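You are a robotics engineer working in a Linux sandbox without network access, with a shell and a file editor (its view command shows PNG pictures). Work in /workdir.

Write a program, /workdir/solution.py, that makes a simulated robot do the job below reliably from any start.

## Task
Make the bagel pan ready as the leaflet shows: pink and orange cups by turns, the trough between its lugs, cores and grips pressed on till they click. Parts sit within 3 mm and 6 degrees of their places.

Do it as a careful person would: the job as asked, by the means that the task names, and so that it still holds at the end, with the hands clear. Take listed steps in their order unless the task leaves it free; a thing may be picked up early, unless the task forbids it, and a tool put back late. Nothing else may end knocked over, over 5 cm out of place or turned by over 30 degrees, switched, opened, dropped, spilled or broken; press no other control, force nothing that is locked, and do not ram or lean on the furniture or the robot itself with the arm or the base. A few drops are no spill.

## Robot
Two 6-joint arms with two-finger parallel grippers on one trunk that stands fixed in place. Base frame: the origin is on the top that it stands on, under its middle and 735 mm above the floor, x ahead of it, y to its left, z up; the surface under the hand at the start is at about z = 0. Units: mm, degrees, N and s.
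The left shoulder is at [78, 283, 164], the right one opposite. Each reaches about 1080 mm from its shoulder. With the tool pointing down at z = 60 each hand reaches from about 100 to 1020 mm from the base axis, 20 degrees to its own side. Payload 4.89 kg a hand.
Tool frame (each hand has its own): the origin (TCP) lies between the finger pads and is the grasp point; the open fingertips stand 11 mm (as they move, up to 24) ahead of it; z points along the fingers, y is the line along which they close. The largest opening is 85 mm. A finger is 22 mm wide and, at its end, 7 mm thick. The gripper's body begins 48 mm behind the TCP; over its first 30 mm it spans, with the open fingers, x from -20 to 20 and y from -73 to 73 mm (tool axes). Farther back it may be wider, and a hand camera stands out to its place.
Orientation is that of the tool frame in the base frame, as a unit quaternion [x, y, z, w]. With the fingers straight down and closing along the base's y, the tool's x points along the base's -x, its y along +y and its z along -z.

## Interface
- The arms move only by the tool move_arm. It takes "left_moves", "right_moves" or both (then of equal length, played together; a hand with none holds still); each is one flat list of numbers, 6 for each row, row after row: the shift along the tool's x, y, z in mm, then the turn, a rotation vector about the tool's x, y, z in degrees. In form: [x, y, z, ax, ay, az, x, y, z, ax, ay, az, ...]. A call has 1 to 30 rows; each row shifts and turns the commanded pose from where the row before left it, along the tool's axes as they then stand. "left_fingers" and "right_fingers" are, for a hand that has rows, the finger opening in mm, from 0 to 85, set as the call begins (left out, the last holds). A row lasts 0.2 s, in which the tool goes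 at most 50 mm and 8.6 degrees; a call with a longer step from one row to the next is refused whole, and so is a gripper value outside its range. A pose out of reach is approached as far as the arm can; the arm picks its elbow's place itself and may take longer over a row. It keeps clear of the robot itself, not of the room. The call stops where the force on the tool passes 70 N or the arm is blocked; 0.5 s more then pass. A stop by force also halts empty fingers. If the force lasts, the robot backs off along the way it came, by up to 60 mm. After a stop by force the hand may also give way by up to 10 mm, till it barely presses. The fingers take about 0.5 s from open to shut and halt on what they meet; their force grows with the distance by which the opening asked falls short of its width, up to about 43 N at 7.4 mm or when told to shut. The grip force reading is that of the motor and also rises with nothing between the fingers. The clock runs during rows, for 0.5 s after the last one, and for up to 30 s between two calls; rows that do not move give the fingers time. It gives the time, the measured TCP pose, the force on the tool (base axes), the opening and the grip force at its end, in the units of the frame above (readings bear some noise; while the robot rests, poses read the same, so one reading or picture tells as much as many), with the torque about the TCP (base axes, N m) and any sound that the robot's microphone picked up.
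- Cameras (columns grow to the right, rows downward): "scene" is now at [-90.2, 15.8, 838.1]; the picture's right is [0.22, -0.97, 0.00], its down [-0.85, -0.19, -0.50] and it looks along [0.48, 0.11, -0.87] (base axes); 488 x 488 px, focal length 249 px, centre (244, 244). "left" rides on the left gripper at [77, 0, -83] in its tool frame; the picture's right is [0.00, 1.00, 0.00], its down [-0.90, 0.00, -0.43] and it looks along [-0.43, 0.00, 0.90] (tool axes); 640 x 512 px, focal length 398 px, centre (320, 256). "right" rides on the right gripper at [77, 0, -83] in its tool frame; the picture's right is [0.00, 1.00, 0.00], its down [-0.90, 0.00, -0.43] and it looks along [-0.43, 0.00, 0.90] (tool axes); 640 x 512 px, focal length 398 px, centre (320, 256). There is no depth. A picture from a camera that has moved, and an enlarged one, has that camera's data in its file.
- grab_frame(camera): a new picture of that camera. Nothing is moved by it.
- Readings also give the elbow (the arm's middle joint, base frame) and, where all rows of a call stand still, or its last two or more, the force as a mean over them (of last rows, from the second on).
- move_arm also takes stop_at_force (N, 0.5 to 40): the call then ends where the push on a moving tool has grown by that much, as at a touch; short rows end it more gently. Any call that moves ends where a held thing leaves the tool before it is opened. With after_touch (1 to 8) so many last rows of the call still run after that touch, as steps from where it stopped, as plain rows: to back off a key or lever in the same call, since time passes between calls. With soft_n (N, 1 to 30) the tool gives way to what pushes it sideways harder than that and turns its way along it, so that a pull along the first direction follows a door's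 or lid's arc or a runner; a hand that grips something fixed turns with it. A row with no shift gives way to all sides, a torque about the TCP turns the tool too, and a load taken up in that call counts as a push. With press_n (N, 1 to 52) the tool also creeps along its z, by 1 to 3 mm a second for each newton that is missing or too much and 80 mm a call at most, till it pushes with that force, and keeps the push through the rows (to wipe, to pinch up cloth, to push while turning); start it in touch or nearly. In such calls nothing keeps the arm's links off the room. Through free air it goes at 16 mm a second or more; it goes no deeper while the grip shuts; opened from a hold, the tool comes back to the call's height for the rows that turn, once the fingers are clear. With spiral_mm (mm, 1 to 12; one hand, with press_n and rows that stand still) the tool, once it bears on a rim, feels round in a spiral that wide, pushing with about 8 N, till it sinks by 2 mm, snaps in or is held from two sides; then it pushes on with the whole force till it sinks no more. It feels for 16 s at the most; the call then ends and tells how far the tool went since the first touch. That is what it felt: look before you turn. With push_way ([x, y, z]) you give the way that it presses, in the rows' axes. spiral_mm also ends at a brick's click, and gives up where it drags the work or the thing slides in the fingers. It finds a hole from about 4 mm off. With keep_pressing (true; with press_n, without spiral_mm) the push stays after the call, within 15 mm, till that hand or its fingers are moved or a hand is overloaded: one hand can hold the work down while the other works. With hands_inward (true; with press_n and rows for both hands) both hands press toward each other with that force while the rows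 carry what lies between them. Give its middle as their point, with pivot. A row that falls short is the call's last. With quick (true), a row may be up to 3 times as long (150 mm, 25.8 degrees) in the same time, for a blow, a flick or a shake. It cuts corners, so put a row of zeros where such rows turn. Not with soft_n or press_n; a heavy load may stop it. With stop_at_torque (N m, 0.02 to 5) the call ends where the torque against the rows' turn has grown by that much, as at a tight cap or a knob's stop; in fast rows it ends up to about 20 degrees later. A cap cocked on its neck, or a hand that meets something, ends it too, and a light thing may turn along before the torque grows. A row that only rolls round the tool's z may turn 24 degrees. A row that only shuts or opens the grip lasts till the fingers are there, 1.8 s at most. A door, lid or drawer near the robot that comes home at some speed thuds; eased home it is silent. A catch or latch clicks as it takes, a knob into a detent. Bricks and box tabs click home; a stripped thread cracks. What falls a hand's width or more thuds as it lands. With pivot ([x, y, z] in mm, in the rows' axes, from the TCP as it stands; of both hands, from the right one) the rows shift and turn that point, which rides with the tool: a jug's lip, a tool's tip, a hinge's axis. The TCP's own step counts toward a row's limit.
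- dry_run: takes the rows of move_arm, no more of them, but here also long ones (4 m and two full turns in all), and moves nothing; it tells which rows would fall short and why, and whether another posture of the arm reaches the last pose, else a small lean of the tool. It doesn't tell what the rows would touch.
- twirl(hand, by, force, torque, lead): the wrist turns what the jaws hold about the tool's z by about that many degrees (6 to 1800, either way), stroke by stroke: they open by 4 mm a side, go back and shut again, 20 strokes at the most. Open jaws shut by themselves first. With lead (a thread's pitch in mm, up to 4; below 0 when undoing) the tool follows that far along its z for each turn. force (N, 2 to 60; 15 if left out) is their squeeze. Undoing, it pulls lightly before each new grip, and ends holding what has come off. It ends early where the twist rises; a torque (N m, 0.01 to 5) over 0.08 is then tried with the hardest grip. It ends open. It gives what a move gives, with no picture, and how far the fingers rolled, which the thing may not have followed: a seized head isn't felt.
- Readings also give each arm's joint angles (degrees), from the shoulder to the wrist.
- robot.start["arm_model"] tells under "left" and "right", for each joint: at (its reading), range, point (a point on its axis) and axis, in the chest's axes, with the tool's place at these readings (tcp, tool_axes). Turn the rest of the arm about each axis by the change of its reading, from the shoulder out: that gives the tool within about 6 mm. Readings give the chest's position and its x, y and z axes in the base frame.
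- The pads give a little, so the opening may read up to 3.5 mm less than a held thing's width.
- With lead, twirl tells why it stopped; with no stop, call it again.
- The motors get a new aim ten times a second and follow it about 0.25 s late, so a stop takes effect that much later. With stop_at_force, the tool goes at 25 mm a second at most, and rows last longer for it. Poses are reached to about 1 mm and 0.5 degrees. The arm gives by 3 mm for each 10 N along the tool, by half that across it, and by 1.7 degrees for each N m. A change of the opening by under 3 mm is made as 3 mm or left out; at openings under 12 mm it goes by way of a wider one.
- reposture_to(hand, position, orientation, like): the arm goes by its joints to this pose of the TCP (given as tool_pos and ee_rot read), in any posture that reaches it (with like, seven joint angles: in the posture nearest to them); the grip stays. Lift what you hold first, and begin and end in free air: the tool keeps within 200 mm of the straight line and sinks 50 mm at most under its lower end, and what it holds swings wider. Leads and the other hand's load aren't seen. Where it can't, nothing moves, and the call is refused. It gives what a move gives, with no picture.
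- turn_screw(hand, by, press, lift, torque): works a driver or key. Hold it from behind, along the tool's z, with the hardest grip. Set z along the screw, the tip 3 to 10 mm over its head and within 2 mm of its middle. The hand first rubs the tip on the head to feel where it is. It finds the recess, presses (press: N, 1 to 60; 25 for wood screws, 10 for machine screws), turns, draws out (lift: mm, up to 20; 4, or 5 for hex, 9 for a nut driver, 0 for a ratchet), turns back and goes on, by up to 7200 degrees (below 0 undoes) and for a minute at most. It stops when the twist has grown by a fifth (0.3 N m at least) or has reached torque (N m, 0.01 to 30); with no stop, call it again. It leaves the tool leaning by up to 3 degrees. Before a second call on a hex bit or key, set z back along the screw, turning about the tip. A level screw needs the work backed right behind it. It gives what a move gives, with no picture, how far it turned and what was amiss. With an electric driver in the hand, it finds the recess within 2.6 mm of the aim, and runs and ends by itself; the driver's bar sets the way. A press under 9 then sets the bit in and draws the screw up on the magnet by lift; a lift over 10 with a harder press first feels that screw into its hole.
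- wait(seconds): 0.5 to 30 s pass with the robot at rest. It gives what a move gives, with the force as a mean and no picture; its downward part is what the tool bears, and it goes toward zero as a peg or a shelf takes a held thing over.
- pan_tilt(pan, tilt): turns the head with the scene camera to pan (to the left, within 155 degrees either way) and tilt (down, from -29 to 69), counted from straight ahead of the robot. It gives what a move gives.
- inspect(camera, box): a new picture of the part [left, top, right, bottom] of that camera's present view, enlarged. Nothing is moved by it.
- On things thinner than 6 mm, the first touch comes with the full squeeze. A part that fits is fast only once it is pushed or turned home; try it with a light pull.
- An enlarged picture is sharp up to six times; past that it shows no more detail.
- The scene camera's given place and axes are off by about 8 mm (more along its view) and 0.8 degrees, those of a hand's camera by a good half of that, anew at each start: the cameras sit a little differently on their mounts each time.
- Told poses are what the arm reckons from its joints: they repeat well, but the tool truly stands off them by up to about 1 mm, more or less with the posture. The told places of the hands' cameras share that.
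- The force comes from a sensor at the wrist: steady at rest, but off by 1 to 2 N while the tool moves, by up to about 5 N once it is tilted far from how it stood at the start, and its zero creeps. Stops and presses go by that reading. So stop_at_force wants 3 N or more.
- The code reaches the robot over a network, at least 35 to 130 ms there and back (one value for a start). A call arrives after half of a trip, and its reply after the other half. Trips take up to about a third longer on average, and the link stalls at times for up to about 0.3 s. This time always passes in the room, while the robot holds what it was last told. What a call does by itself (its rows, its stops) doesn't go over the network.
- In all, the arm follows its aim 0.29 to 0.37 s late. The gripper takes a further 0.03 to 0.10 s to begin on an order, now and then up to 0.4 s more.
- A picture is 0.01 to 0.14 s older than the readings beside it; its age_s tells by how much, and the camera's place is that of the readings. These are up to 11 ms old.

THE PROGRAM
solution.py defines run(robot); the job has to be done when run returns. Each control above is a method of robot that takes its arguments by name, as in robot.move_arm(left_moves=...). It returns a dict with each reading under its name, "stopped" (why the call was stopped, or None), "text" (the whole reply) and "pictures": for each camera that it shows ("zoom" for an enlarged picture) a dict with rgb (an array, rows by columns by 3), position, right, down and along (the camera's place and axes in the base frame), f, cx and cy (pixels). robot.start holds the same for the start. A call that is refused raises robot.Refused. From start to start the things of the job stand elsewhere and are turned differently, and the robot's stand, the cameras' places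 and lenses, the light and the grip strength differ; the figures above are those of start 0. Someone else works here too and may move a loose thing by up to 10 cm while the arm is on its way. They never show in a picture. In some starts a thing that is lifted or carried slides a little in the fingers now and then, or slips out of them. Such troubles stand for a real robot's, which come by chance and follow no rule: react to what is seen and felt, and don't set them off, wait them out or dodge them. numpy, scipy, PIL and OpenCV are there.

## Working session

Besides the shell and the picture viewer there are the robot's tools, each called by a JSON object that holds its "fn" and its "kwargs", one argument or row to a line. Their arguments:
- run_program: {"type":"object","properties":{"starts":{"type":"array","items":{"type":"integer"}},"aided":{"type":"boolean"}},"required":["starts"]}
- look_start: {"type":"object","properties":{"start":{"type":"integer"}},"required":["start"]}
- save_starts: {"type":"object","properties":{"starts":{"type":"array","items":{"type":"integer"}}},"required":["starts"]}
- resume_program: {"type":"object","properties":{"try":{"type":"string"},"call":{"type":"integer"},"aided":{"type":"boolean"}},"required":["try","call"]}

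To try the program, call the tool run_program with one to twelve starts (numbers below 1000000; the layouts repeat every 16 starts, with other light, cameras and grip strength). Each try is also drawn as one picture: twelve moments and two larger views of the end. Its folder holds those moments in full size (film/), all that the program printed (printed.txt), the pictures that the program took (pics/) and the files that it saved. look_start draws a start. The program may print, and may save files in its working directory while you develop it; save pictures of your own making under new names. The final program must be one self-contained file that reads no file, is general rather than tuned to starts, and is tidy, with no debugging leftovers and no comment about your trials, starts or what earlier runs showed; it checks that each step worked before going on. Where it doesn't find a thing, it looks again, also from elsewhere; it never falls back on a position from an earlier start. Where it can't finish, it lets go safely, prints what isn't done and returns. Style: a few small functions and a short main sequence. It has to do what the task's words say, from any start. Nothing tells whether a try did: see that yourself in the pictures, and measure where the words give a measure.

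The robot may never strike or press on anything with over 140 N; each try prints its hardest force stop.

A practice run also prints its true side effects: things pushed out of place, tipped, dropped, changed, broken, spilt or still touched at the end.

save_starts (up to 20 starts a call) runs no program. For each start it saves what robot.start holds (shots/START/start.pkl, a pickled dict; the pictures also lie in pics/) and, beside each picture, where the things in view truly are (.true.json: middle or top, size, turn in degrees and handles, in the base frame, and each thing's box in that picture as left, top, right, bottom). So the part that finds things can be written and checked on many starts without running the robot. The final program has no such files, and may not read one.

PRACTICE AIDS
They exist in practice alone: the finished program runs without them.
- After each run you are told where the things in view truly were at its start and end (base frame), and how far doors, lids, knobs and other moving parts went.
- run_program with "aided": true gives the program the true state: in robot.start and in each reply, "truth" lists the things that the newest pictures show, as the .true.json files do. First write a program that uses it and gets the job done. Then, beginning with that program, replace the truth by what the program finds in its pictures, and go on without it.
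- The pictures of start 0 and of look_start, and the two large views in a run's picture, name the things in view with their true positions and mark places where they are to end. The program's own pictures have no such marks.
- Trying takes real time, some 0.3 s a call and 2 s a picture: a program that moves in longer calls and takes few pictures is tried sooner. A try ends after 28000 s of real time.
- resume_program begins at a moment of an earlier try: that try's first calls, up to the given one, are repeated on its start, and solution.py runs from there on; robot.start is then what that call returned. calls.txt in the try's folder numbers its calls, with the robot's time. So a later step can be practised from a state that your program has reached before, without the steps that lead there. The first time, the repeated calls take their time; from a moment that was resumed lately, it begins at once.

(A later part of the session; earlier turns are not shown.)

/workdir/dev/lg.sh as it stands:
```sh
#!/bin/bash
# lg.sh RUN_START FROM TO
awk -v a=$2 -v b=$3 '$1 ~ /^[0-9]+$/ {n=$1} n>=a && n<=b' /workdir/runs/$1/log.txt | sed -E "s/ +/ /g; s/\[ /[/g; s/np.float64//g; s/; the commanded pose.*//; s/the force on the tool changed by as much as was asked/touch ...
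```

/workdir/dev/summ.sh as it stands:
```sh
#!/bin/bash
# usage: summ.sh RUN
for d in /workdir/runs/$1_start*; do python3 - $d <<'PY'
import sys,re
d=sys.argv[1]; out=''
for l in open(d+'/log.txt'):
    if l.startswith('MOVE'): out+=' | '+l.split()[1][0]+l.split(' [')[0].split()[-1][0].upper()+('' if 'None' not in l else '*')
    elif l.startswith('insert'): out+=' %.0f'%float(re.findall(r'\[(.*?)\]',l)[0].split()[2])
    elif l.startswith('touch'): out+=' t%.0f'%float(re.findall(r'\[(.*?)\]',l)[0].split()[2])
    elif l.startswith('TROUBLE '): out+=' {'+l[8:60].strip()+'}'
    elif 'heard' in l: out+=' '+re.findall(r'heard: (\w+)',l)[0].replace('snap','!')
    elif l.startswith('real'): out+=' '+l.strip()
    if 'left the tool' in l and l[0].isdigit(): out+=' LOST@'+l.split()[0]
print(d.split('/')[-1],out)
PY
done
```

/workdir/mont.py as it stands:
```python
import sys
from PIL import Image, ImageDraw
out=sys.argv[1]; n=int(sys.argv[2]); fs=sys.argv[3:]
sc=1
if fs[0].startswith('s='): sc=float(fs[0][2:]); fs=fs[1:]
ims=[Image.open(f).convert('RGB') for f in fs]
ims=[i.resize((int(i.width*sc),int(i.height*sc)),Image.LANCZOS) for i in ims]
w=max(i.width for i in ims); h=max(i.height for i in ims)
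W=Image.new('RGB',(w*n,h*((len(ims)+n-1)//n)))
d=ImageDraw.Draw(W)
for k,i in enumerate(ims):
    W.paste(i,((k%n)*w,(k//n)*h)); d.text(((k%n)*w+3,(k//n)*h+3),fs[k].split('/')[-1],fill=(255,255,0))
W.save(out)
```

{"fn": "run_program", "kwargs": {
  "starts": [32,33,34,35,38,39,41,59,47,53],
  "aided": true
}}

```text
start 32: the program ran to its end; ended at 614 s after 434 calls; force stops 0; side effects: none; picture: runs/026_start32/film.png
truly, at the start (base frame, mm): bagel pan middle [328.0, 120.0, 20.0], turned -89.0 degrees; orange ring cup middle [293.0, 346.0, 12.0], turned 108.0 degrees; pink ring cup middle [383.0, 471.0, 12.0], turned -90.0 degrees; pink ring cup middle [424.0, 325.0, 12.0], turned -93.0 degrees; orange ring cup middle [558.0, 445.0, 12.0], turned -92.0 degrees; steam trough middle [406.0, -175.0, 12.0], turned -80.0 degrees; centre core middle [304.0, -105.0, 17.0], turned -119.0 degrees; centre core middle [212.0, -107.0, 10.0], turned 176.0 degrees; centre core middle [183.0, -250.0, 17.0], turned -112.0 degrees; centre core middle [469.0, 0.0, 17.0], turned -114.0 degrees; centre core middle [286.0, -179.0, 17.0], turned -68.0 degrees; centre core middle [345.0, -126.0, 17.0], turned -87.0 degrees; handle grip middle [565.0, -138.0, 13.0], turned -69.0 degrees; handle grip middle [575.0, -197.0, 13.0], turned -99.0 degrees; leaflet middle [622.0, 121.0, 133.0], turned -95.0 degrees
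truly, at the end (base frame, mm): bagel pan middle [328.0, 120.0, 20.0], turned -89.0 degrees; pink ring cup middle [267.0, 208.0, 16.0], turned -105.0 degrees; orange ring cup middle [268.0, 120.0, 16.0], turned 135.0 degrees; pink ring cup middle [270.0, 32.0, 16.0], turned -90.0 degrees; orange ring cup middle [387.0, 209.0, 16.0], turned 105.0 degrees; pink ring cup middle [388.0, 121.0, 16.0], turned -96.0 degrees; orange ring cup middle [390.0, 33.0, 16.0], turned -106.0 degrees; steam trough middle [327.0, 120.0, 16.0], turned -89.0 degrees; centre core middle [387.0, 209.0, 26.0], turned -147.0 degrees; centre core middle [267.0, 208.0, 26.0], turned 9.0 degrees; centre core middle [268.0, 120.0, 26.0], turned -123.0 degrees; centre core middle [389.0, 33.0, 26.0], turned -99.0 degrees; centre core middle [269.0, 32.0, 26.0], turned -68.0 degrees; centre core middle [388.0, 121.0, 26.0], turned -89.0 degrees; handle grip middle [329.0, -26.0, 35.0], turned -89.0 degrees; handle grip middle [326.0, 267.0, 35.0], turned -89.0 degrees

start 33: the program ran to its end; ended at 657 s after 437 calls; force stops 0; side effects: none; picture: runs/026_start33/film.png
truly, at the start (base frame, mm): bagel pan middle [327.0, -31.0, 20.0], turned -85.0 degrees; pink ring cup middle [221.0, 185.0, 12.0], turned -72.0 degrees; orange ring cup middle [351.0, 175.0, 12.0], turned -87.0 degrees; pink ring cup middle [410.0, 286.0, 12.0], turned 9.0 degrees; orange ring cup middle [223.0, 305.0, 12.0], turned -104.0 degrees; pink ring cup middle [443.0, 179.0, 12.0], turned -79.0 degrees; orange ring cup middle [550.0, 300.0, 12.0], turned -171.0 degrees; steam trough middle [426.0, -295.0, 12.0], turned -82.0 degrees; centre core middle [265.0, -380.0, 10.0],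 turned -5.0 degrees; handle grip middle [500.0, -290.0, 13.0], turned -84.0 degrees; handle grip middle [534.0, -353.0, 9.0], turned 58.0 degrees; leaflet middle [624.0, -39.0, 133.0], turned -95.0 degrees
truly, at the end (base frame, mm): bagel pan middle [327.0, -31.0, 20.0], turned -85.0 degrees; pink ring cup middle [261.0, 52.0, 16.0], turned -90.0 degrees; orange ring cup middle [380.0, 62.0, 16.0], turned -72.0 degrees; pink ring cup middle [275.0, -123.0, 16.0], turned 10.0 degrees; orange ring cup middle [268.0, -35.0, 16.0], turned -101.0 degrees; pink ring cup middle [387.0, -26.0, 16.0], turned -79.0 degrees; orange ring cup middle [395.0, -113.0, 16.0], turned -139.0 degrees; steam trough middle [328.0, -30.0, 16.0], turned -85.0 degrees; centre core middle [394.0, -114.0, 26.0], turned -110.0 degrees; centre core middle [275.0, -123.0, 26.0], turned -102.0 degrees; centre core middle [380.0, 62.0, 26.0], turned -104.0 degrees; handle grip middle [339.0, -177.0, 35.0], turned -85.0 degrees; handle grip middle [316.0, 115.0, 35.0], turned -85.0 degrees

start 34: the program ran to its end; ended at 1186 s after 834 calls; force stops 0; side effects: none; picture: runs/026_start34/film.png
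truly, at the start (base frame, mm): bagel pan middle [235.0, 30.0, 20.0], turned 12.0 degrees; pink ring cup middle [180.0, 229.0, 12.0], turned -83.0 degrees; orange ring cup middle [328.0, 239.0, 12.0], turned -94.0 degrees; pink ring cup middle [358.0, 345.0, 12.0], turned -87.0 degrees; orange ring cup middle [241.0, 367.0, 12.0], turned -101.0 degrees; pink ring cup middle [437.0, 224.0, 12.0], turned -85.0 degrees; orange ring cup middle [525.0, 277.0, 12.0], turned -104.0 degrees; steam trough middle [379.0, -269.0, 12.0], turned -90.0 degrees; centre core middle [260.0, -237.0, 17.0], turned -88.0 degrees; centre core middle [118.0, -161.0, 17.0], turned -96.0 degrees; centre core middle [243.0, -200.0, 17.0], turned -112.0 degrees; centre core middle [287.0, -152.0, 17.0], turned -106.0 degrees; centre core middle [201.0, -223.0, 17.0], turned -120.0 degrees; handle grip middle [440.0, -208.0, 9.0], turned 161.0 degrees; handle grip middle [536.0, -299.0, 13.0], turned -91.0 degrees; leaflet middle [588.0, 0.0, 133.0], turned -90.0 degrees
truly, at the end (base frame, mm): bagel pan middle [236.0, 29.0, 20.0], turned 12.0 degrees; pink ring cup middle [137.0, 70.0, 16.0], turned -83.0 degrees; orange ring cup middle [223.0, 89.0, 16.0], turned -28.0 degrees; pink ring cup middle [248.0, -30.0, 16.0], turned -150.0 degrees; orange ring cup middle [162.0, -47.0, 16.0], turned -145.0 degrees; pink ring cup middle [310.0, 106.0, 16.0], turned -9.0 degrees; orange ring cup middle [334.0, -11.0, 16.0], turned -57.0 degrees; steam trough middle [236.0, 29.0, 16.0], turned -168.0 degrees; centre core middle [248.0, -29.0, 26.0], turned -80.0 degrees; centre core middle [223.0, 88.0, 26.0], turned -104.0 degrees; centre core middle [137.0, 70.0, 26.0], turned 117.0 degrees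; centre core middle [310.0, 106.0, 26.0], turned -112.0 degrees; centre core middle [334.0, -11.0, 26.0], turned -109.0 degrees; centre core middle [162.0, -47.0, 26.0], turned -134.0 degrees; handle grip middle [92.0, -1.0, 35.0], turned -168.0 degrees; handle grip middle [379.0, 60.0, 35.0], turned -168.0 degrees

start 35: the program ran to its end; ended at 810 s after 541 calls; force stops 0; side effects: none; picture: runs/026_start35/film.png
truly, at the start (base frame, mm): bagel pan middle [238.0, 3.0, 20.0], turned -88.0 degrees; pink ring cup middle [57.0, 247.0, 12.0], turned -102.0 degrees; orange ring cup middle [175.0, 230.0, 12.0], turned 22.0 degrees; pink ring cup middle [250.0, 325.0, 12.0], turned -99.0 degrees; orange ring cup middle [153.0, 329.0, 12.0], turned -85.0 degrees; pink ring cup middle [318.0, 221.0, 12.0], turned -100.0 degrees; orange ring cup middle [376.0, 344.0, 12.0], turned -101.0 degrees; steam trough middle [264.0, -281.0, 12.0], turned -97.0 degrees; centre core middle [-4.0, -84.0, 10.0], turned 80.0 degrees; centre core middle [41.0, -167.0, 10.0], turned 170.0 degrees; centre core middle [148.0, -262.0, 17.0], turned -102.0 degrees; handle grip middle [268.0, -181.0, 13.0], turned -106.0 degrees; handle grip middle [442.0, -213.0, 13.0], turned -58.0 degrees; leaflet middle [465.0, 44.0, 133.0], turned -90.0 degrees
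truly, at the end (base frame, mm): bagel pan middle [238.0, 3.0, 20.0], turned -88.0 degrees; pink ring cup middle [175.0, 89.0, 16.0], turned -55.0 degrees; orange ring cup middle [295.0, 94.0, 16.0], turned -117.0 degrees; pink ring cup middle [182.0, -87.0, 16.0], turned -85.0 degrees; orange ring cup middle [179.0, 1.0, 16.0], turned -113.0 degrees; pink ring cup middle [298.0, 6.0, 16.0], turned -79.0 degrees; orange ring cup middle [302.0, -82.0, 16.0], turned -100.0 degrees; steam trough middle [239.0, 3.0, 16.0], turned -88.0 degrees; centre core middle [302.0, -82.0, 26.0], turned -88.0 degrees; handle grip middle [233.0, 150.0, 35.0], turned -88.0 degrees; handle grip middle [244.0, -143.0, 35.0], turned 92.0 degrees; leaflet middle [465.0, 44.0, 133.0], turned -90.0 degrees

start 38: the program ran to its end; ended at 594 s after 402 calls; force stops 0; side effects: none; picture: runs/026_start38/film.png
truly, at the start (base frame, mm): bagel pan middle [364.0, 105.0, 20.0], turned -80.0 degrees; orange ring cup middle [313.0, 338.0, 12.0], turned -90.0 degrees; pink ring cup middle [394.0, 427.0, 12.0], turned -89.0 degrees; pink ring cup middle [480.0, 322.0, 12.0], turned -97.0 degrees; orange ring cup middle [498.0, 418.0, 12.0], turned -116.0 degrees; steam trough middle [420.0, -151.0, 12.0], turned -72.0 degrees; centre core middle [170.0, 1.0, 10.0], turned -70.0 degrees; centre core middle [223.0, -174.0, 10.0], turned 97.0 degrees; centre core middle [427.0, -255.0, 17.0], turned -129.0 degrees; handle grip middle [502.0, -169.0, 13.0], turned -94.0 degrees; handle grip middle [527.0, -253.0, 13.0], turned -88.0 degrees; leaflet middle [635.0, 144.0, 133.0], turned -90.0 degrees
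truly, at the end (base frame, mm): bagel pan middle [364.0, 105.0, 20.0], turned -80.0 degrees; pink ring cup middle [290.0, 181.0, 16.0], turned -53.0 degrees; orange ring cup middle [409.0, 202.0, 16.0], turned -108.0 degrees; pink ring cup middle [320.0, 8.0, 16.0], turned -105.0 degrees; orange ring cup middle [305.0, 95.0, 16.0], turned 139.0 degrees; pink ring cup middle [424.0, 115.0, 16.0], turned -101.0 degrees; orange ring cup middle [438.0, 28.0, 16.0], turned -135.0 degrees; steam trough middle [364.0, 105.0, 16.0], turned -80.0 degrees; centre core middle [320.0, 8.0, 26.0], turned 94.0 degrees; centre core middle [424.0, 115.0, 26.0], turned -85.0 degrees; centre core middle [305.0, 95.0, 26.0], turned -107.0 degrees; centre core middle [438.0, 28.0, 26.0], turned -127.0 degrees; handle grip middle [389.0, -40.0, 35.0], turned -81.0 degrees; handle grip middle [340.0, 249.0, 35.0], turned -81.0 degrees; leaflet middle [635.0, 144.0, 133.0], turned -90.0 degrees

start 39: the program ran to its end; ended at 642 s after 433 calls; force stops 0; side effects: none; picture: runs/026_start39/film.png
truly, at the start (base frame, mm): bagel pan middle [394.0, 45.0, 20.0], turned -87.0 degrees; pink ring cup middle [277.0, 254.0, 12.0], turned -95.0 degrees; orange ring cup middle [364.0, 274.0, 12.0], turned -90.0 degrees; pink ring cup middle [395.0, 422.0, 12.0], turned -81.0 degrees; orange ring cup middle [176.0, 314.0, 12.0], turned -70.0 degrees; pink ring cup middle [460.0, 268.0, 12.0], turned -84.0 degrees; orange ring cup middle [485.0, 405.0, 12.0], turned -99.0 degrees; steam trough middle [415.0, -208.0, 12.0], turned -83.0 degrees; centre core middle [214.0, -39.0, 17.0], turned -55.0 degrees; centre core middle [248.0, -244.0, 17.0], turned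 -69.0 degrees; centre core middle [373.0, -356.0, 10.0], turned 82.0 degrees; centre core middle [265.0, -148.0, 17.0], turned -72.0 degrees; centre core middle [273.0, -199.0, 17.0], turned -66.0 degrees; centre core middle [292.0, -297.0, 10.0], turned -13.0 degrees; handle grip middle [572.0, -194.0, 9.0], turned -13.0 degrees; handle grip middle [457.0, -318.0, 13.0], turned -84.0 degrees
truly, at the end (base frame, mm): bagel pan middle [395.0, 45.0, 20.0], turned -87.0 degrees; pink ring cup middle [331.0, 130.0, 16.0], turned -110.0 degrees; orange ring cup middle [450.0, 135.0, 16.0], turned -77.0 degrees; pink ring cup middle [339.0, -46.0, 16.0], turned -50.0 degrees; orange ring cup middle [335.0, 42.0, 16.0], turned -55.0 degrees; pink ring cup middle [454.0, 48.0, 16.0], turned -85.0 degrees; orange ring cup middle [459.0, -40.0, 16.0], turned -104.0 degrees; steam trough middle [394.0, 45.0, 16.0], turned -87.0 degrees; centre core middle [459.0, -40.0, 26.0], turned -59.0 degrees; centre core middle [339.0, -46.0, 26.0], turned -65.0 degrees; centre core middle [335.0, 42.0, 26.0], turned -86.0 degrees; centre core middle [455.0, 48.0, 26.0], turned -78.0 degrees; centre core middle [450.0, 135.0, 26.0], turned -60.0 degrees; centre core middle [331.0, 130.0, 26.0], turned 109.0 degrees; handle grip middle [388.0, 191.0, 35.0], turned -87.0 degrees; handle grip middle [402.0, -102.0, 35.0], turned -87.0 degrees

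start 41: the program ran to its end; ended at 641 s after 408 calls; force stops 0; side effects: none; picture: runs/026_start41/film.png
truly, at the start (base frame, mm): bagel pan middle [274.0, 105.0, 20.0], turned -81.0 degrees; pink ring cup middle [216.0, 322.0, 12.0], turned -96.0 degrees; orange ring cup middle [315.0, 325.0, 12.0], turned -97.0 degrees; pink ring cup middle [344.0, 444.0, 12.0], turned -75.0 degrees; pink ring cup middle [407.0, 328.0, 12.0], turned -29.0 degrees; orange ring cup middle [448.0, 456.0, 12.0], turned -84.0 degrees; steam trough middle [384.0, -210.0, 12.0], turned -96.0 degrees; centre core middle [242.0, -223.0, 10.0], turned 103.0 degrees; centre core middle [297.0, -291.0, 10.0], turned 128.0 degrees; handle grip middle [447.0, -76.0, 9.0], turned -16.0 degrees; handle grip middle [556.0, -133.0, 13.0], turned -106.0 degrees; leaflet middle [595.0, 177.0, 133.0], turned -89.0 degrees
truly, at the end (base frame, mm): bagel pan middle [274.0, 105.0, 20.0], turned -81.0 degrees; pink ring cup middle [201.0, 183.0, 16.0], turned -81.0 degrees; orange ring cup middle [320.0, 201.0, 16.0], turned -111.0 degrees; pink ring cup middle [229.0, 9.0, 16.0], turned -49.0 degrees; orange ring cup middle [215.0, 95.0, 16.0], turned 164.0 degrees; pink ring cup middle [333.0, 115.0, 16.0], turned -29.0 degrees; orange ring cup middle [347.0, 28.0, 16.0], turned -98.0 degrees; steam trough middle [275.0, 105.0, 16.0], turned -81.0 degrees; centre core middle [333.0, 115.0, 26.0], turned -126.0 degrees; centre core middle [347.0, 28.0, 26.0], turned -73.0 degrees; centre core middle [320.0, 201.0, 26.0], turned -143.0 degrees; handle grip middle [251.0, 250.0, 35.0], turned -81.0 degrees; handle grip middle [297.0, -40.0, 35.0], turned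 -81.0 degrees; leaflet middle [595.0, 177.0, 133.0], turned -89.0 degrees

start 59: the program ran to its end; ended at 635 s after 505 calls; force stops 0; side effects: none; picture: runs/026_start59/film.png
truly, at the start (base frame, mm): bagel pan middle [200.0, -46.0, 20.0], turned -90.0 degrees; pink ring cup middle [172.0, 178.0, 12.0], turned -114.0 degrees; orange ring cup middle [259.0, 179.0, 12.0], turned -90.0 degrees; pink ring cup middle [289.0, 284.0, 12.0], turned -97.0 degrees; orange ring cup middle [190.0, 305.0, 12.0], turned -65.0 degrees; pink ring cup middle [365.0, 113.0, 12.0], turned -68.0 degrees; orange ring cup middle [380.0, 325.0, 12.0], turned -70.0 degrees; steam trough middle [298.0, -355.0, 12.0], turned -96.0 degrees; centre core middle [69.0, -202.0, 10.0], turned -94.0 degrees; centre core middle [53.0, -273.0, 17.0], turned -112.0 degrees; centre core middle [126.0, -277.0, 17.0], turned -84.0 degrees; centre core middle [144.0, -314.0, 17.0], turned -94.0 degrees; centre core middle [182.0, -312.0, 17.0], turned -96.0 degrees; handle grip middle [415.0, -285.0, 9.0], turned 16.0 degrees; handle grip middle [357.0, -225.0, 13.0], turned -89.0 degrees; leaflet middle [542.0, -5.0, 133.0], turned -89.0 degrees
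truly, at the end (base frame, mm): bagel pan middle [200.0, -46.0, 20.0], turned -90.0 degrees; pink ring cup middle [139.0, 42.0, 16.0], turned -116.0 degrees; orange ring cup middle [259.0, 43.0, 16.0], turned -117.0 degrees; pink ring cup middle [141.0, -134.0, 16.0], turned -86.0 degrees; orange ring cup middle [140.0, -46.0, 16.0], turned -78.0 degrees; pink ring cup middle [260.0, -45.0, 16.0], turned -67.0 degrees; orange ring cup middle [260.0, -133.0, 16.0], turned -99.0 degrees; steam trough middle [200.0, -46.0, 16.0], turned -90.0 degrees; centre core middle [140.0, -46.0, 26.0], turned -3.0 degrees; centre core middle [260.0, -45.0, 26.0], turned -159.0 degrees; centre core middle [261.0, -133.0, 26.0], turned -110.0 degrees; handle grip middle [199.0, 101.0, 35.0], turned -90.0 degrees; handle grip middle [201.0, -192.0, 35.0], turned -90.0 degrees

start 47: the program ran to its end; ended at 784 s after 538 calls; force stops 0; side effects: none; picture: runs/026_start47/film.png
truly, at the start (base frame, mm): bagel pan middle [380.0, -27.0, 20.0], turned -92.0 degrees; pink ring cup middle [183.0, 88.0, 12.0], turned -88.0 degrees; orange ring cup middle [352.0, 177.0, 12.0], turned -90.0 degrees; pink ring cup middle [407.0, 309.0, 12.0], turned -95.0 degrees; orange ring cup middle [263.0, 317.0, 12.0], turned -120.0 degrees; pink ring cup middle [448.0, 181.0, 12.0], turned -88.0 degrees; orange ring cup middle [509.0, 278.0, 12.0], turned -95.0 degrees; steam trough middle [403.0, -355.0, 12.0], turned -93.0 degrees; centre core middle [412.0, -236.0, 10.0], turned -89.0 degrees; centre core middle [292.0, -213.0, 17.0], turned -89.0 degrees; centre core middle [256.0, -352.0, 10.0], turned -11.0 degrees; centre core middle [339.0, -214.0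, 17.0], turned -97.0 degrees; centre core middle [448.0, -232.0, 17.0], turned -79.0 degrees; centre core middle [343.0, -373.0, 17.0], turned -79.0 degrees; handle grip middle [483.0, -280.0, 13.0], turned -98.0 degrees; handle grip middle [579.0, -323.0, 9.0], turned -89.0 degrees
truly, at the end (base frame, mm): bagel pan middle [379.0, -26.0, 20.0], turned -92.0 degrees; pink ring cup middle [316.0, -112.0, 16.0], turned -89.0 degrees; orange ring cup middle [436.0, -117.0, 16.0], turned -52.0 degrees; pink ring cup middle [323.0, 64.0, 16.0], turned -107.0 degrees; orange ring cup middle [319.0, -24.0, 16.0], turned -150.0 degrees; pink ring cup middle [439.0, -29.0, 16.0], turned -84.0 degrees; orange ring cup middle [443.0, 59.0, 16.0], turned -123.0 degrees; steam trough middle [380.0, -26.0, 16.0], turned -93.0 degrees; centre core middle [316.0, -112.0, 26.0], turned -92.0 degrees; centre core middle [436.0, -117.0, 26.0], turned -84.0 degrees; centre core middle [323.0, 64.0, 26.0], turned -83.0 degrees; handle grip middle [386.0, 120.0, 35.0], turned -92.0 degrees; handle grip middle [373.0, -173.0, 35.0], turned 88.0 degrees

start 53: the program ran to its end; ended at 525 s after 352 calls; force stops 0; side effects: none; picture: runs/026_start53/film.png
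truly, at the start (base frame, mm): bagel pan middle [277.0, -45.0, 20.0], turned -86.0 degrees; pink ring cup middle [198.0, 170.0, 12.0], turned -63.0 degrees; orange ring cup middle [334.0, 187.0, 12.0], turned -101.0 degrees; pink ring cup middle [354.0, 304.0, 12.0], turned -72.0 degrees; orange ring cup middle [257.0, 305.0, 12.0], turned -115.0 degrees; pink ring cup middle [425.0, 184.0, 12.0], turned 73.0 degrees; orange ring cup middle [453.0, 291.0, 12.0], turned -71.0 degrees; steam trough middle [366.0, -366.0, 12.0], turned -72.0 degrees; centre core middle [264.0, -279.0, 17.0], turned -77.0 degrees; centre core middle [352.0, -253.0, 10.0], turned 76.0 degrees; centre core middle [283.0, -335.0, 17.0], turned -107.0 degrees; handle grip middle [479.0, -296.0, 13.0], turned -96.0 degrees; handle grip middle [479.0, -363.0, 13.0], turned -116.0 degrees; leaflet middle [592.0, -27.0, 133.0], turned -90.0 degrees
truly, at the end (base frame, mm): bagel pan middle [276.0, -45.0, 20.0], turned -86.0 degrees; pink ring cup middle [210.0, 39.0, 16.0], turned -68.0 degrees; orange ring cup middle [331.0, 47.0, 16.0], turned -73.0 degrees; pink ring cup middle [223.0, -136.0, 16.0], turned -77.0 degrees; orange ring cup middle [217.0, -49.0, 16.0], turned -86.0 degrees; pink ring cup middle [336.0, -41.0, 16.0], turned 71.0 degrees; orange ring cup middle [342.0, -128.0, 16.0], turned -54.0 degrees; steam trough middle [277.0, -45.0, 16.0], turned -86.0 degrees; centre core middle [342.0, -128.0, 26.0], turned -73.0 degrees; centre core middle [330.0, 47.0, 26.0], turned -108.0 degrees; centre core middle [216.0, -49.0, 26.0], turned -90.0 degrees; centre core middle [210.0, 39.0, 26.0], turned -67.0 degrees; centre core middle [336.0, -41.0, 26.0], turned -110.0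 degrees; centre core middle [222.0, -137.0, 26.0], turned -77.0 degrees; handle grip middle [286.0, -191.0, 35.0], turned -86.0 degrees; handle grip middle [266.0, 101.0, 35.0], turned -86.0 degrees
```

```bash
cd /workdir && dev/summ.sh 026; cat runs/026_start*/printed.txt
```

```text
026_start32  | tR {the fingers did not get hold of the trough} | tR 3 | pL 17 | pL 17 | pL 17 | oL 18 | oL 19 | oL 17 | cL 2 ! | cR 2 ! | cR 1 ! | cR 1 ! | cR 2 ! | cR* | cR 1 ! | gR 1 ! | gR 14 16 19 {the pan was not found again} | gR 1 ! real 580 cpu 41
026_start33  | tR 6 7 7 0 | pL 17 | pL 17 | pL 17 | oL 17 | oL 17 | oL 17 | cR 2 ! | cR 2 ! | cR 2 ! | cR 1 ! | cR* | cR 1 ! | cR* | cR 1 ! | gR 1 ! | gR* LOST@370 {stopped in row 15 (right hand): the held thing left} | gR* | gR* | gR 2 ! real 592 cpu 42
026_start34  | tR -0 | pL 18 | pL 18 | pL 18 | oL -4 {the orange cup is not on its seat} {the arm fell short} | oL 50 51 50 50 50 50 50 50 {the orange cup does not go onto its seat} | oL 51 49 40 40 39 40 41 40 {the orange cup does not go onto its seat} | oL 40 40 40 40 40 40 40 28 {the orange cup does not go onto its seat} | oR 18 | oL 18 | oL 18 | cR 2 ! | cR 1 ! | cR 1 ! | cR 1 ! | cR 1 ! | cR* {the fingers did not get hold of the core} | cR* | cR 1 ! | gR 1 ! | gR* | gL* | gR* | gL 1 ! real 1105 cpu 110
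026_start35  | tR -0 | pL 18 | pL 18 | pL 17 | oL 18 | oL 18 | oL 23 23 23 23 22 23 23 23 {the orange cup does not go onto its seat} | oL 18 | cR 1 ! | cR 1 ! | cR* | cR 1 ! | cR* | cR 2 ! | cR* | cR* | cR 2 ! | cR* LOST@433 {stopped in row 17 (right hand): the held thing left} | cR* | cR 1 ! | gR 1 ! | gR 1 ! real 742 cpu 51
026_start38  | tR -0 | pL 18 | pL 18 | pL 17 | oL 17 | oL 18 | oL 18 | cR 1 ! | cR {the fingers did not get hold of the core} | cR 1 ! | cR 1 ! | cL* | cL 1 ! | cR* | cR 1 ! | cR* | cR 1 ! | gR 1 ! | gR 1 ! real 533 cpu 41
026_start39  | tR 6 6 5 4 3 | pL 17 | pL 17 | pL 17 | oL 17 | oL 17 | oL 17 | cR 2 ! | cR 2 ! | cR 1 ! | cR 1 ! | cR* | cR 2 ! | cR* | cR 1 ! | gR 1 ! | gR* | gR* | gR 1 ! real 563 cpu 41
026_start41  | tR 7 0 | pL 17 | pL 17 | pL 17 | oL 17 | oL 17 | oL 17 | cR 2 ! | cR 1 ! | cR 1 ! | cR 2 ! | cR* | cR 2 ! | cR* | cR 1 ! | gR 1 ! | gR* | gL* | gR 1 ! real 572 cpu 39
026_start47  | tR {the fingers did not get hold of the trough} | tR {the trough is not where it was} | tR 12 12 11 12 10 7 9 12 {the trough does not go onto its seat} | tR 7 7 0 | pL 17 | pL 18 | pL 18 | oL 17 | oL 18 | oL 18 | cR 1 ! | cR 1 ! | cR 2 ! | cR 2 ! | cR* LOST@361 {stopped in row 10 (right hand): the held thing left} | cR* | cR 2 ! | cR* | cL* | cR 2 ! | gR 5 ! | gR* | gR* | gR 1 ! real 699 cpu 49
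026_start53  | tR -0 | pL 17 | pL 18 | pL 18 | oL 18 | oL 17 | oL 18 | cR 2 ! | cR 1 ! | cR 1 ! | cR 1 ! | cR 2 ! | cR* | cR 1 ! | gR 1 ! | gR 1 ! real 462 cpu 34
026_start59  | tR 0 | pL 17 | pL 18 | pL 17 | oL 17 | oL 17 | oL {the fingers did not get hold of the orange cup} | oL 17 | cR 1 ! | cR 1 ! | cR 1 ! | cR 1 ! | cR* | cR* | cR 1 ! | cR* | cR* | cR 1 ! | gR 1 ! | gL* | gR 1 ! real 604 cpu 49
```

```bash
cd /workdir && dev/lg.sh 026_start34 118 215 190 | grep -v "n[2-4] {\(f: [0-9.]*\)\?} " | head -110
```

```text
118 t164.2 left n21 {stop: 3} [140.0, 68.7, 54.0] F [1.0, -0.5, 0.0] w 41.7 29.8 stopped in row 8 : touch
insert pink cup (0, 0) [0.06 0.34 17.9 0.09 0. ]
122 look left [139.97 68.58 86.31 -30.49 20.07] pink ring cup [137.0, 71.0, 16.0] yaw -83.0 tilt 0 rel [-20.82 0.59 67.68]
seated pink cup [0.04 -0.21 0. 1.8 0. ] 0.94 0.0
124 t170.9 left n6 {f: 85.0} [305.2, 29.0, 180.2] F [0.6, -1.4, -0.5] w 85.0 0.1
125 look left [305.32 29.45 180. 0. 25.02] bagel pan [235.0, 30.0, 20.0] yaw 12.0 tilt 0 rel [-4.29 1. 174.85]
refind [235.2 29.6 0. -78.12 0. ] 0.8 0.88
seated trough [0.6 0.3 0. -0.21 0. ] 0.96 0.0
seated pink cup [0.36 0.75 0. 1.43 0. ] 0.99 0.02
seated pink cup [0.48 -0.88 0. 1.9 0. ] 0.94 0.0
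seated pink cup [-0.83 0.35 0. -0.61 0. ] 0.96 0.0
127 t174.9 left n10 {f: 74.0} [526.8, 275.9, 85.6] F [0.0, -1.3, -0.3] w 74.5 0.1
MOVE orange cup left [526.49 277.05 12. 5.06 0. ] [526.49 277.05 30.11 -45. 0. ] -> [333.66 -11. 16. 0. 0. ] [333.66 -11. 34.11 -50.06 0. ] (60, 88, 4.0, 0) 13
128 look left [526.59 276.7 84.56 -45.01 0. ] orange ring cup [525.0, 277.0, 12.0] yaw -104.0 tilt 0 rel [2.05 -0.5 73.6 ]
130 t179.5 left n12 {stop: 7} [526.4, 275.7, 31.1] F [0.1, -1.0, 0.6] w 74.5 0.1
135 t188.3 left n11 {} [334.1, -11.8, 87.5] F [-0.3, 0.1, -0.1] w 41.3 24.6
136 look left [334.22 -11.75 87.92 -50.13 0.05] orange ring cup [329.0, -5.0, 100.0] yaw -104.0 tilt 13 rel [8.52 0.43 -12.48]
137 t190.5 left n6 {stop: 7} [334.0, -12.0, 62.7] F [0.2, -0.4, 0.1] w 41.3 24.8
138 t195.4 left n21 {stop: 3} [334.4, -12.4, 34.9] F [-0.1, -0.6, -0.7] w 41.3 24.5
insert orange cup (0, 0) [0.04 -0.2 -3.76 -0.08 0.06]
142 look left [334.31 -11.92 88.1 -50.19 0.09] orange ring cup [325.0, -5.0, 28.0] yaw -110.0 tilt 48 rel [11.09 -2.81 60.13]
seated orange cup [-7.04 2.93 0. -4.77 0. ] 0.38 0.0
TROUBLE0 the orange cup is not on its seat
147 look left [334.3 -11.88 88.1 -50.25 -0.03] orange ring cup [325.0, -5.0, 28.0] yaw -110.0 tilt 48 rel [11.54 -2.59 60.04]
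TROUBLE the orange cup is not on its seat
149 t208.5 left n9 {f: 85.0} [304.6, 28.8, 180.5] F [0.9, -1.7, 0.0] w 85.0 0.1
150 look left [305.09 29.31 180.09 0.03 24.91] orange ring cup [325.0, -5.0, 28.0] yaw -110.0 tilt 48 rel [-82.21 -33.91 130.02]
refind [235.35 29.45 0. -78.12 0. ] 0.8 0.88
seated trough [0.6 0.23 0. -0.2 0. ] 0.95 0.0
seated pink cup [0.36 0.68 0. 0.57 0. ] 0.99 0.01
seated pink cup [0.48 -0.87 0. -0.23 0. ] 0.98 0.0
seated pink cup [-0.85 0.27 0. -0.9 0. ] 0.98 0.0
152 t212.1 left n11 {f: 85.0} [368.7, 370.5, 300.3] F [-0.8, -0.7, 0.3] w 85.0 0.1
154 t215.3 right n12 {f: 85.0} [371.8, 52.9, 228.5] F [1.7, 0.9, 0.6] w 84.6 0.0
155 look right [372.04 53.42 229.21 60.04 25.03] orange ring cup [325.0, -5.0, 28.0] yaw -110.0 tilt 48 rel [-18.47 11.8 212.75]
157 t218.8 right n11 {f: 85.0} [467.6, -334.9, 228.6] F [1.8, 0.8, 0.8] w 84.6 0.2
158 look right [467.77 -334.59 229.24 60. 25.05] handle grip [536.0, -299.0, 13.0] yaw -91.0 tilt 0 rel [-150.7 -41.69 167.33]
160 t223.1 right n14 {f: 85.0} [-25.8, -193.0, 228.3] F [0.3, 1.3, 0.1] w 84.6 0.0
161 look right [-25.62 -192.41 229.15 150.01 25.01] centre core [118.0, -161.0, 17.0] yaw -96.0 tilt 0 rel [8.74 -98.64 237.79]
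163 t227.2 right n14 {f: 85.0} [258.1, -184.8, 229.3] F [1.0, 1.2, 1.1] w 84.6 0.2
164 look right [257.92 -184.56 229.45 59.94 25.03] centre core [243.0, -200.0, 17.0] yaw -112.0 tilt 0 rel [-71.24 4.76 201.08]
166 t231.0 right n12 {f: 85.0} [506.9, -195.7, 229.4] F [0.2, 2.1, 0.0] w 84.6 0.1
167 look right [506.61 -196.25 229.48 134.97 25.13] handle grip [440.0, -208.0, 9.0] yaw 161.0 tilt 90 rel [-129.44 55.78 182.59]
169 t234.7 right n11 {f: 85.0} [268.1, -453.9, 229.9] F [1.8, 1.2, 1.2] w 84.6 0.0
170 look right [267.92 -454.29 229.63 60.03 24.97] centre core [260.0, -237.0, 17.0] yaw -88.0 tilt 0 rel [-256.59 114.74 115.92]
172 t237.1 right n17 {f: 85.0} [153.9, -340.8, 229.6] F [1.9, 2.0, 0.5] w 84.6 0.0 right hand out of reach, approached as far as the arm can: row 6 (row 6: the arm would meet the robot's bod
173 t239.0 right n6 {} [213.3, -399.3, 229.0] F [1.1, 1.7, 0.5] w 84.6 0.0
TROUBLE the arm fell short
175 t242.4 right n13 {f: 85.0} [370.1, -370.7, 300.1] F [-0.2, 0.9, 0.1] w 84.6 0.0
177 t245.3 left n11 {f: 85.0} [304.4, 28.7, 179.9] F [0.9, -0.7, -0.4] w 85.0 0.1
178 look left [304.83 29.22 179.91 -0.01 24.95] orange ring cup [325.0, -5.0, 28.0] yaw -110.0 tilt 48 rel [-82.43 -34.28 129.09]
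refind [235.24 29.55 0. -78.12 0. ] 0.79 0.87
seated trough [0.54 0.27 0. -0.21 0. ] 0.94 0.0
seated pink cup [0.35 0.68 0. 0.51 0. ] 0.99 0.01
seated pink cup [0.44 -0.86 0. -1.49 0. ] 0.98 0.0
seated pink cup [-0.86 0.27 0. -0.28 0. ] 0.97 0.0
180 t248.9 left n11 {f: 85.0} [368.7, 370.4, 299.7] F [0.4, -1.4, -0.6] w 85.0 0.0
182 t253.3 right n18 {f: 85.0} [297.4, 53.8, 230.9] F [1.1, 1.8, 0.6] w 84.6 0.1
183 look right [296.74 53.69 229.93 119.97 25.01] orange ring cup [325.0, -5.0, 28.0] yaw -110.0 tilt 48 rel [-27.23 5.66 211.22]
185 t256.9 right n11 {f: 85.0} [392.3, -335.1, 228.9] F [0.7, 1.5, 0.3] w 84.6 0.0
186 look right [392.2 -334.65 229.33 119.97 24.94] handle grip [440.0, -208.0, 9.0] yaw 161.0 tilt 90 rel [-170.7 -104.47 163.5 ]
188 t261.4 right n14 {f: 85.0} [-24.3, -267.7, 229.2] F [-1.1, 0.3, -0.5] w 84.6 0.0
189 look right [-25.17 -267.8 229.42 209.98 25. ] centre core [112.0, -306.0, 10.0] yaw 31.0 tilt 90 rel [-2.87 101.25 240.48]
191 t265.2 right n13 {f: 85.0} [182.8, -185.0, 229.5] F [0.4, 1.9, 0.5] w 84.6 0.1
192 look right [182.35 -184.62 229.51 119.97 25.01] centre core [201.0, -223.0, 17.0] yaw -120.0 tilt 0 rel [-51.88 3.45 210.3 ]
194 t268.6 right n10 {f: 85.0} [506.4, -197.0, 229.4] F [0.1, 1.3, 0.1] w 84.6 0.0
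195 look right [506.46 -196.64 229.48 134.9 24.99] handle grip [440.0, -208.0, 9.0] yaw 161.0 tilt 90 rel [-128.25 54.57 183.52]
197 t272.1 right n11 {f: 85.0} [230.4, -444.3, 229.2] F [2.0, 1.1, 1.0] w 84.6 0.1
198 look right [230.12 -444.31 229.42 90.09 24.93] centre core [112.0, -306.0, 10.0] yaw 31.0 tilt 90 rel [-217.75 118.41 140.57]
200 t277.4 right n19 {f: 85.0} [-65.1, -148.1, 229.8] F [-0.7, 1.4, -0.5] w 84.6 0.1
201 look right [-65.41 -147.92 229.6 209.91 24.93] centre core [118.0, -161.0, 17.0] yaw -96.0 tilt 0 rel [49.56 102.38 256.98]
203 t281.3 right n13 {f: 85.0} [342.4, -64.2, 230.1] F [0.4, 1.5, 0.1] w 84.6 0.1
204 look right [342.23 -64.38 229.69 120.01 24.91] orange ring cup [325.0, -5.0, 28.0] yaw -110.0 tilt 48 rel [-138.88 -14.67 158.58]
206 t285.1 right n12 {f: 85.0} [522.3, -454.1, 230.1] F [1.3, 2.3, 0.7] w 84.6 0.0
207 look right [522.2 -454.35 229.69 120.02 24.93] handle grip [536.0, -299.0, 13.0] yaw -91.0 tilt 0 rel [-206.68 -89.42 143.74]
209 t292.4 right n30 {f: 85.0} [120.1, -135.4, 228.6] F [-0.5, -0.2, 0.0] w 84.6 0.0
210 look right [120.03 -135.6 229.24 -89.93 25.02] centre core [118.0, -161.0, 17.0] yaw -96.0 tilt 0 rel [-112.83 -2.68 180.82]
212 t296.4 right n14 {f: 85.0} [369.7, -369.7, 300.4] F [0.1, 0.8, 0.5] w 84.6 0.0
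214 t301.6 left n22 {f: 85.0} [363.8, 438.0, 229.5] F [-0.5, -0.9, 0.0] w 85.0 0.0
215 look left [364.26 437.89 229.51 149.97 24.95] orange ring cup [241.0, 367.0, 12.0] yaw -101.0 tilt 0 rel [-155.7 121.99 168.24]
```

```bash
cd /workdir && dev/lg.sh 026_start34 129 136 190; dev/lg.sh 026_start34 216 520 150 | grep  "MOVE\|TROUBLE\|insert\|look left.*orange\|seated orange" | uniq | cut -c1-150 | awk 'NR<14 || NR>50' | head -60
```

```text
129 t176.4 left n2 {} [526.6, 275.8, 85.6] F [0.1, -1.2, -0.2] w 74.5 0.1
130 t179.5 left n12 {stop: 7} [526.4, 275.7, 31.1] F [0.1, -1.0, 0.6] w 74.5 0.1
131 t181.6 left n3 {f: 0.0} [526.8, 275.8, 34.1] F [-1.6, 0.2, 7.7] w 42.5 31.3
132 t182.9 left n3 {f: 0.0} [527.0, 275.8, 34.1] F [-1.3, 0.2, 7.6] w 42.5 30.7
133 t185.1 left n4 {} [526.5, 275.5, 88.4] F [0.1, -0.8, -0.7] w 41.3 24.6
135 t188.3 left n11 {} [334.1, -11.8, 87.5] F [-0.3, 0.1, -0.1] w 41.3 24.6
136 look left [334.22 -11.75 87.92 -50.13 0.05] orange ring cup [329.0, -5.0, 100.0] yaw -104.0 tilt 13 rel [8.52 0.43 -12.48]
224 look left [213.1 261.79 240.96 119.96 9.95] orange ring cup [241.0, 367.0, 12.0] yaw -101.0 tilt 0 rel [-115.25 -76.83 211.62]
227 look left [522.14 315.59 229.45 119.96 24.93] orange ring cup [328.0, 239.0, 12.0] yaw -94.0 tilt 0 rel [-118.48 206.17 185.02]
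230 look left [244.2 495.25 239.79 119.97 -0.02] orange ring cup [241.0, 367.0, 12.0] yaw -101.0 tilt 0 rel [109.51 66.92 227.08]
236 look left [342.23 195.59 229.39 120.01 25. ] orange ring cup [328.0, 239.0, 12.0] yaw -94.0 tilt 0 rel [-132.23 -9.61 177.87]
240 look left [521.81 454.65 229.75 -119.94 25.04] orange ring cup [328.0, 239.0, 12.0] yaw -94.0 tilt 0 rel [-349.15 -61.59 76.85]
MOVE orange cup left [328.09 239.29 12. 3.18 0. ] [328.09 239.29 30.11 0. 0. ] -> [333.71 -11.04 16. -45. 0. ] [333.71 -11.04 34.11 -48.18 0. ] (60, 8
246 look left [328. 239.2 84.08 0.07 0. ] orange ring cup [328.0, 239.0, 12.0] yaw -94.0 tilt 0 rel [-0.2 0.14 72. ]
254 look left [334.3 -12.4 89.1 -48.16 -0.21] orange ring cup [334.0, -12.0, 68.0] yaw -142.0 tilt 7 rel [0.58 0.01 21.1 ]
insert orange cup (0, 0) [0.73 -0.97 50. -0.13 -0.07]
259 look left [333.92 -11.23 87.33 -48.22 -0.04] orange ring cup [334.0, -11.0, 68.0] yaw -143.0 tilt 6 rel [-0.08 0.26 20.1 ]
insert orange cup (0, 0) [0.33 0.03 50.7 -0.13 -0.14]
264 look left [333.98 -11.2 87.21 -48.06 0.03] orange ring cup [334.0, -11.0, 67.0] yaw -142.0 tilt 6 rel [-0.11 -0.14 20.7 ]
insert orange cup (0, 0) [-0.07 0.43 50. 0.53 0.03]
insert orange cup (1.3, 0) [-0.3 0.62 40.7 -0.02 -0.11]
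434 look left [333.35 -10.93 87.3 -57.29 0.08] orange ring cup [333.0, -11.0, 66.0] yaw -157.0 tilt 4 rel [0.06 -0.61 21.3 ]
insert orange cup (-1.3, 0) [1.1 -1.13 39.5 0.08 0.26]
TROUBLE0 the orange cup does not go onto its seat
440 look left [319.81 250.11 87.24 2.64 -0.03] orange ring cup [320.0, 250.0, 66.0] yaw -97.0 tilt 4 rel [0.06 -0.31 21.1 ]
445 look left [320.36 250.06 87.57 2.41 -0.08] orange ring cup [321.0, 250.0, 12.0] yaw -97.0 tilt 0 rel [-1.19 -0.61 76.2 ]
TROUBLE the orange cup does not go onto its seat
448 look left [304.69 29.28 179.88 0.07 24.91] orange ring cup [315.0, -31.0, 23.0] yaw -118.0 tilt 21 rel [-74.49 -60.17 138.27]
454 look left [392.17 334.68 229.69 -120.04 24.96] orange ring cup [321.0, 250.0, 12.0] yaw -97.0 tilt 0 rel [-190.97 -18.48 151.94]
463 look left [506.43 196.55 229.48 -134.94 25.08] orange ring cup [321.0, 250.0, 12.0] yaw -97.0 tilt 0 rel [-176.69 -169.06 156.97]
466 look left [230.15 444.43 229.57 -90.04 24.9 ] orange ring cup [241.0, 367.0, 12.0] yaw -101.0 tilt 0 rel [-161.39 11.4 165.42]
472 look left [522.26 454.35 229.57 -120.06 25.01] orange ring cup [321.0, 250.0, 12.0] yaw -97.0 tilt 0 rel [-343.64 -72.48 79.42]
MOVE orange cup left [320.52 250.01 12. 1.48 0. ] [320.52 250.01 30.11 0. 0. ] -> [333.66 -11.19 16. 75. 0. ] [333.66 -11.19 34.11 73.52 0. ] (60, 88,
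478 look left [320.61 249.91 84.26 -0. 0.03] orange ring cup [321.0, 250.0, 12.0] yaw -97.0 tilt 0 rel [-0.35 -0.14 72.6 ]
486 look left [333.72 -10.56 87.47 73.41 0.05] orange ring cup [333.0, -12.0, 66.0] yaw -26.0 tilt 0 rel [0.98 0.01 21.4 ]
insert orange cup (0, 0) [0.26 0.1 40.2 -0.35 0.14]
491 look left [333.92 -10.2 87.59 73.54 -0.01] orange ring cup [333.0, -12.0, 66.0] yaw -25.0 tilt 0 rel [2.05 0.45 21.8 ]
insert orange cup (0, 0) [0.5 -0.41 40. 0.06 -0.18]
496 look left [333.72 -10.09 87.38 73.54 0.01] orange ring cup [333.0, -11.0, 65.0] yaw -25.0 tilt 0 rel [0.93 -0.09 22.1 ]
insert orange cup (0, 0) [0.3 -0.43 39.8 0.06 0.11]
501 look left [304.64 29.62 180.06 0.01 25.02] orange ring cup [294.0, 30.0, 162.0] yaw -98.0 tilt 25 rel [1.62 0.38 21.07]
504 look left [333.77 -9.97 87.5 73.54 -0.01] orange ring cup [333.0, -11.0, 66.0] yaw -25.0 tilt 0 rel [1.65 0.37 21.5 ]
insert orange cup (0, 0) [-0.01 0.19 39.8 -0.03 -0.05]
509 look left [333.78 -9.98 87.62 73.51 0.03] orange ring cup [333.0, -11.0, 66.0] yaw -25.0 tilt 0 rel [1.34 0.02 21.9 ]
insert orange cup (0, 1.3) [1.49 -0.17 40.4 0.06 0.16]
514 look left [333.59 -9.93 87.47 73.54 -0.12] orange ring cup [333.0, -11.0, 66.0] yaw -25.0 tilt 0 rel [1.54 -0.26 21.39]
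insert orange cup (0, -1.3) [-0.1 -0.48 40.2 0.06 -0.32]
519 look left [333.76 -10.13 87.53 73.54 0.06] orange ring cup [333.0, -11.0, 66.0] yaw -25.0 tilt 0 rel [1.11 0.59 21.6 ]
insert orange cup (1.3, 0) [-0.46 -0.63 39.8 0.06 0.21]
```

```bash
cd /workdir && python3 mont.py pics/a.png 2 runs/026_start34/p128.png runs/026_start34/p136.png runs/026_start34/p142.png runs/026_start34/p150.png
```

```text
(no output)
```

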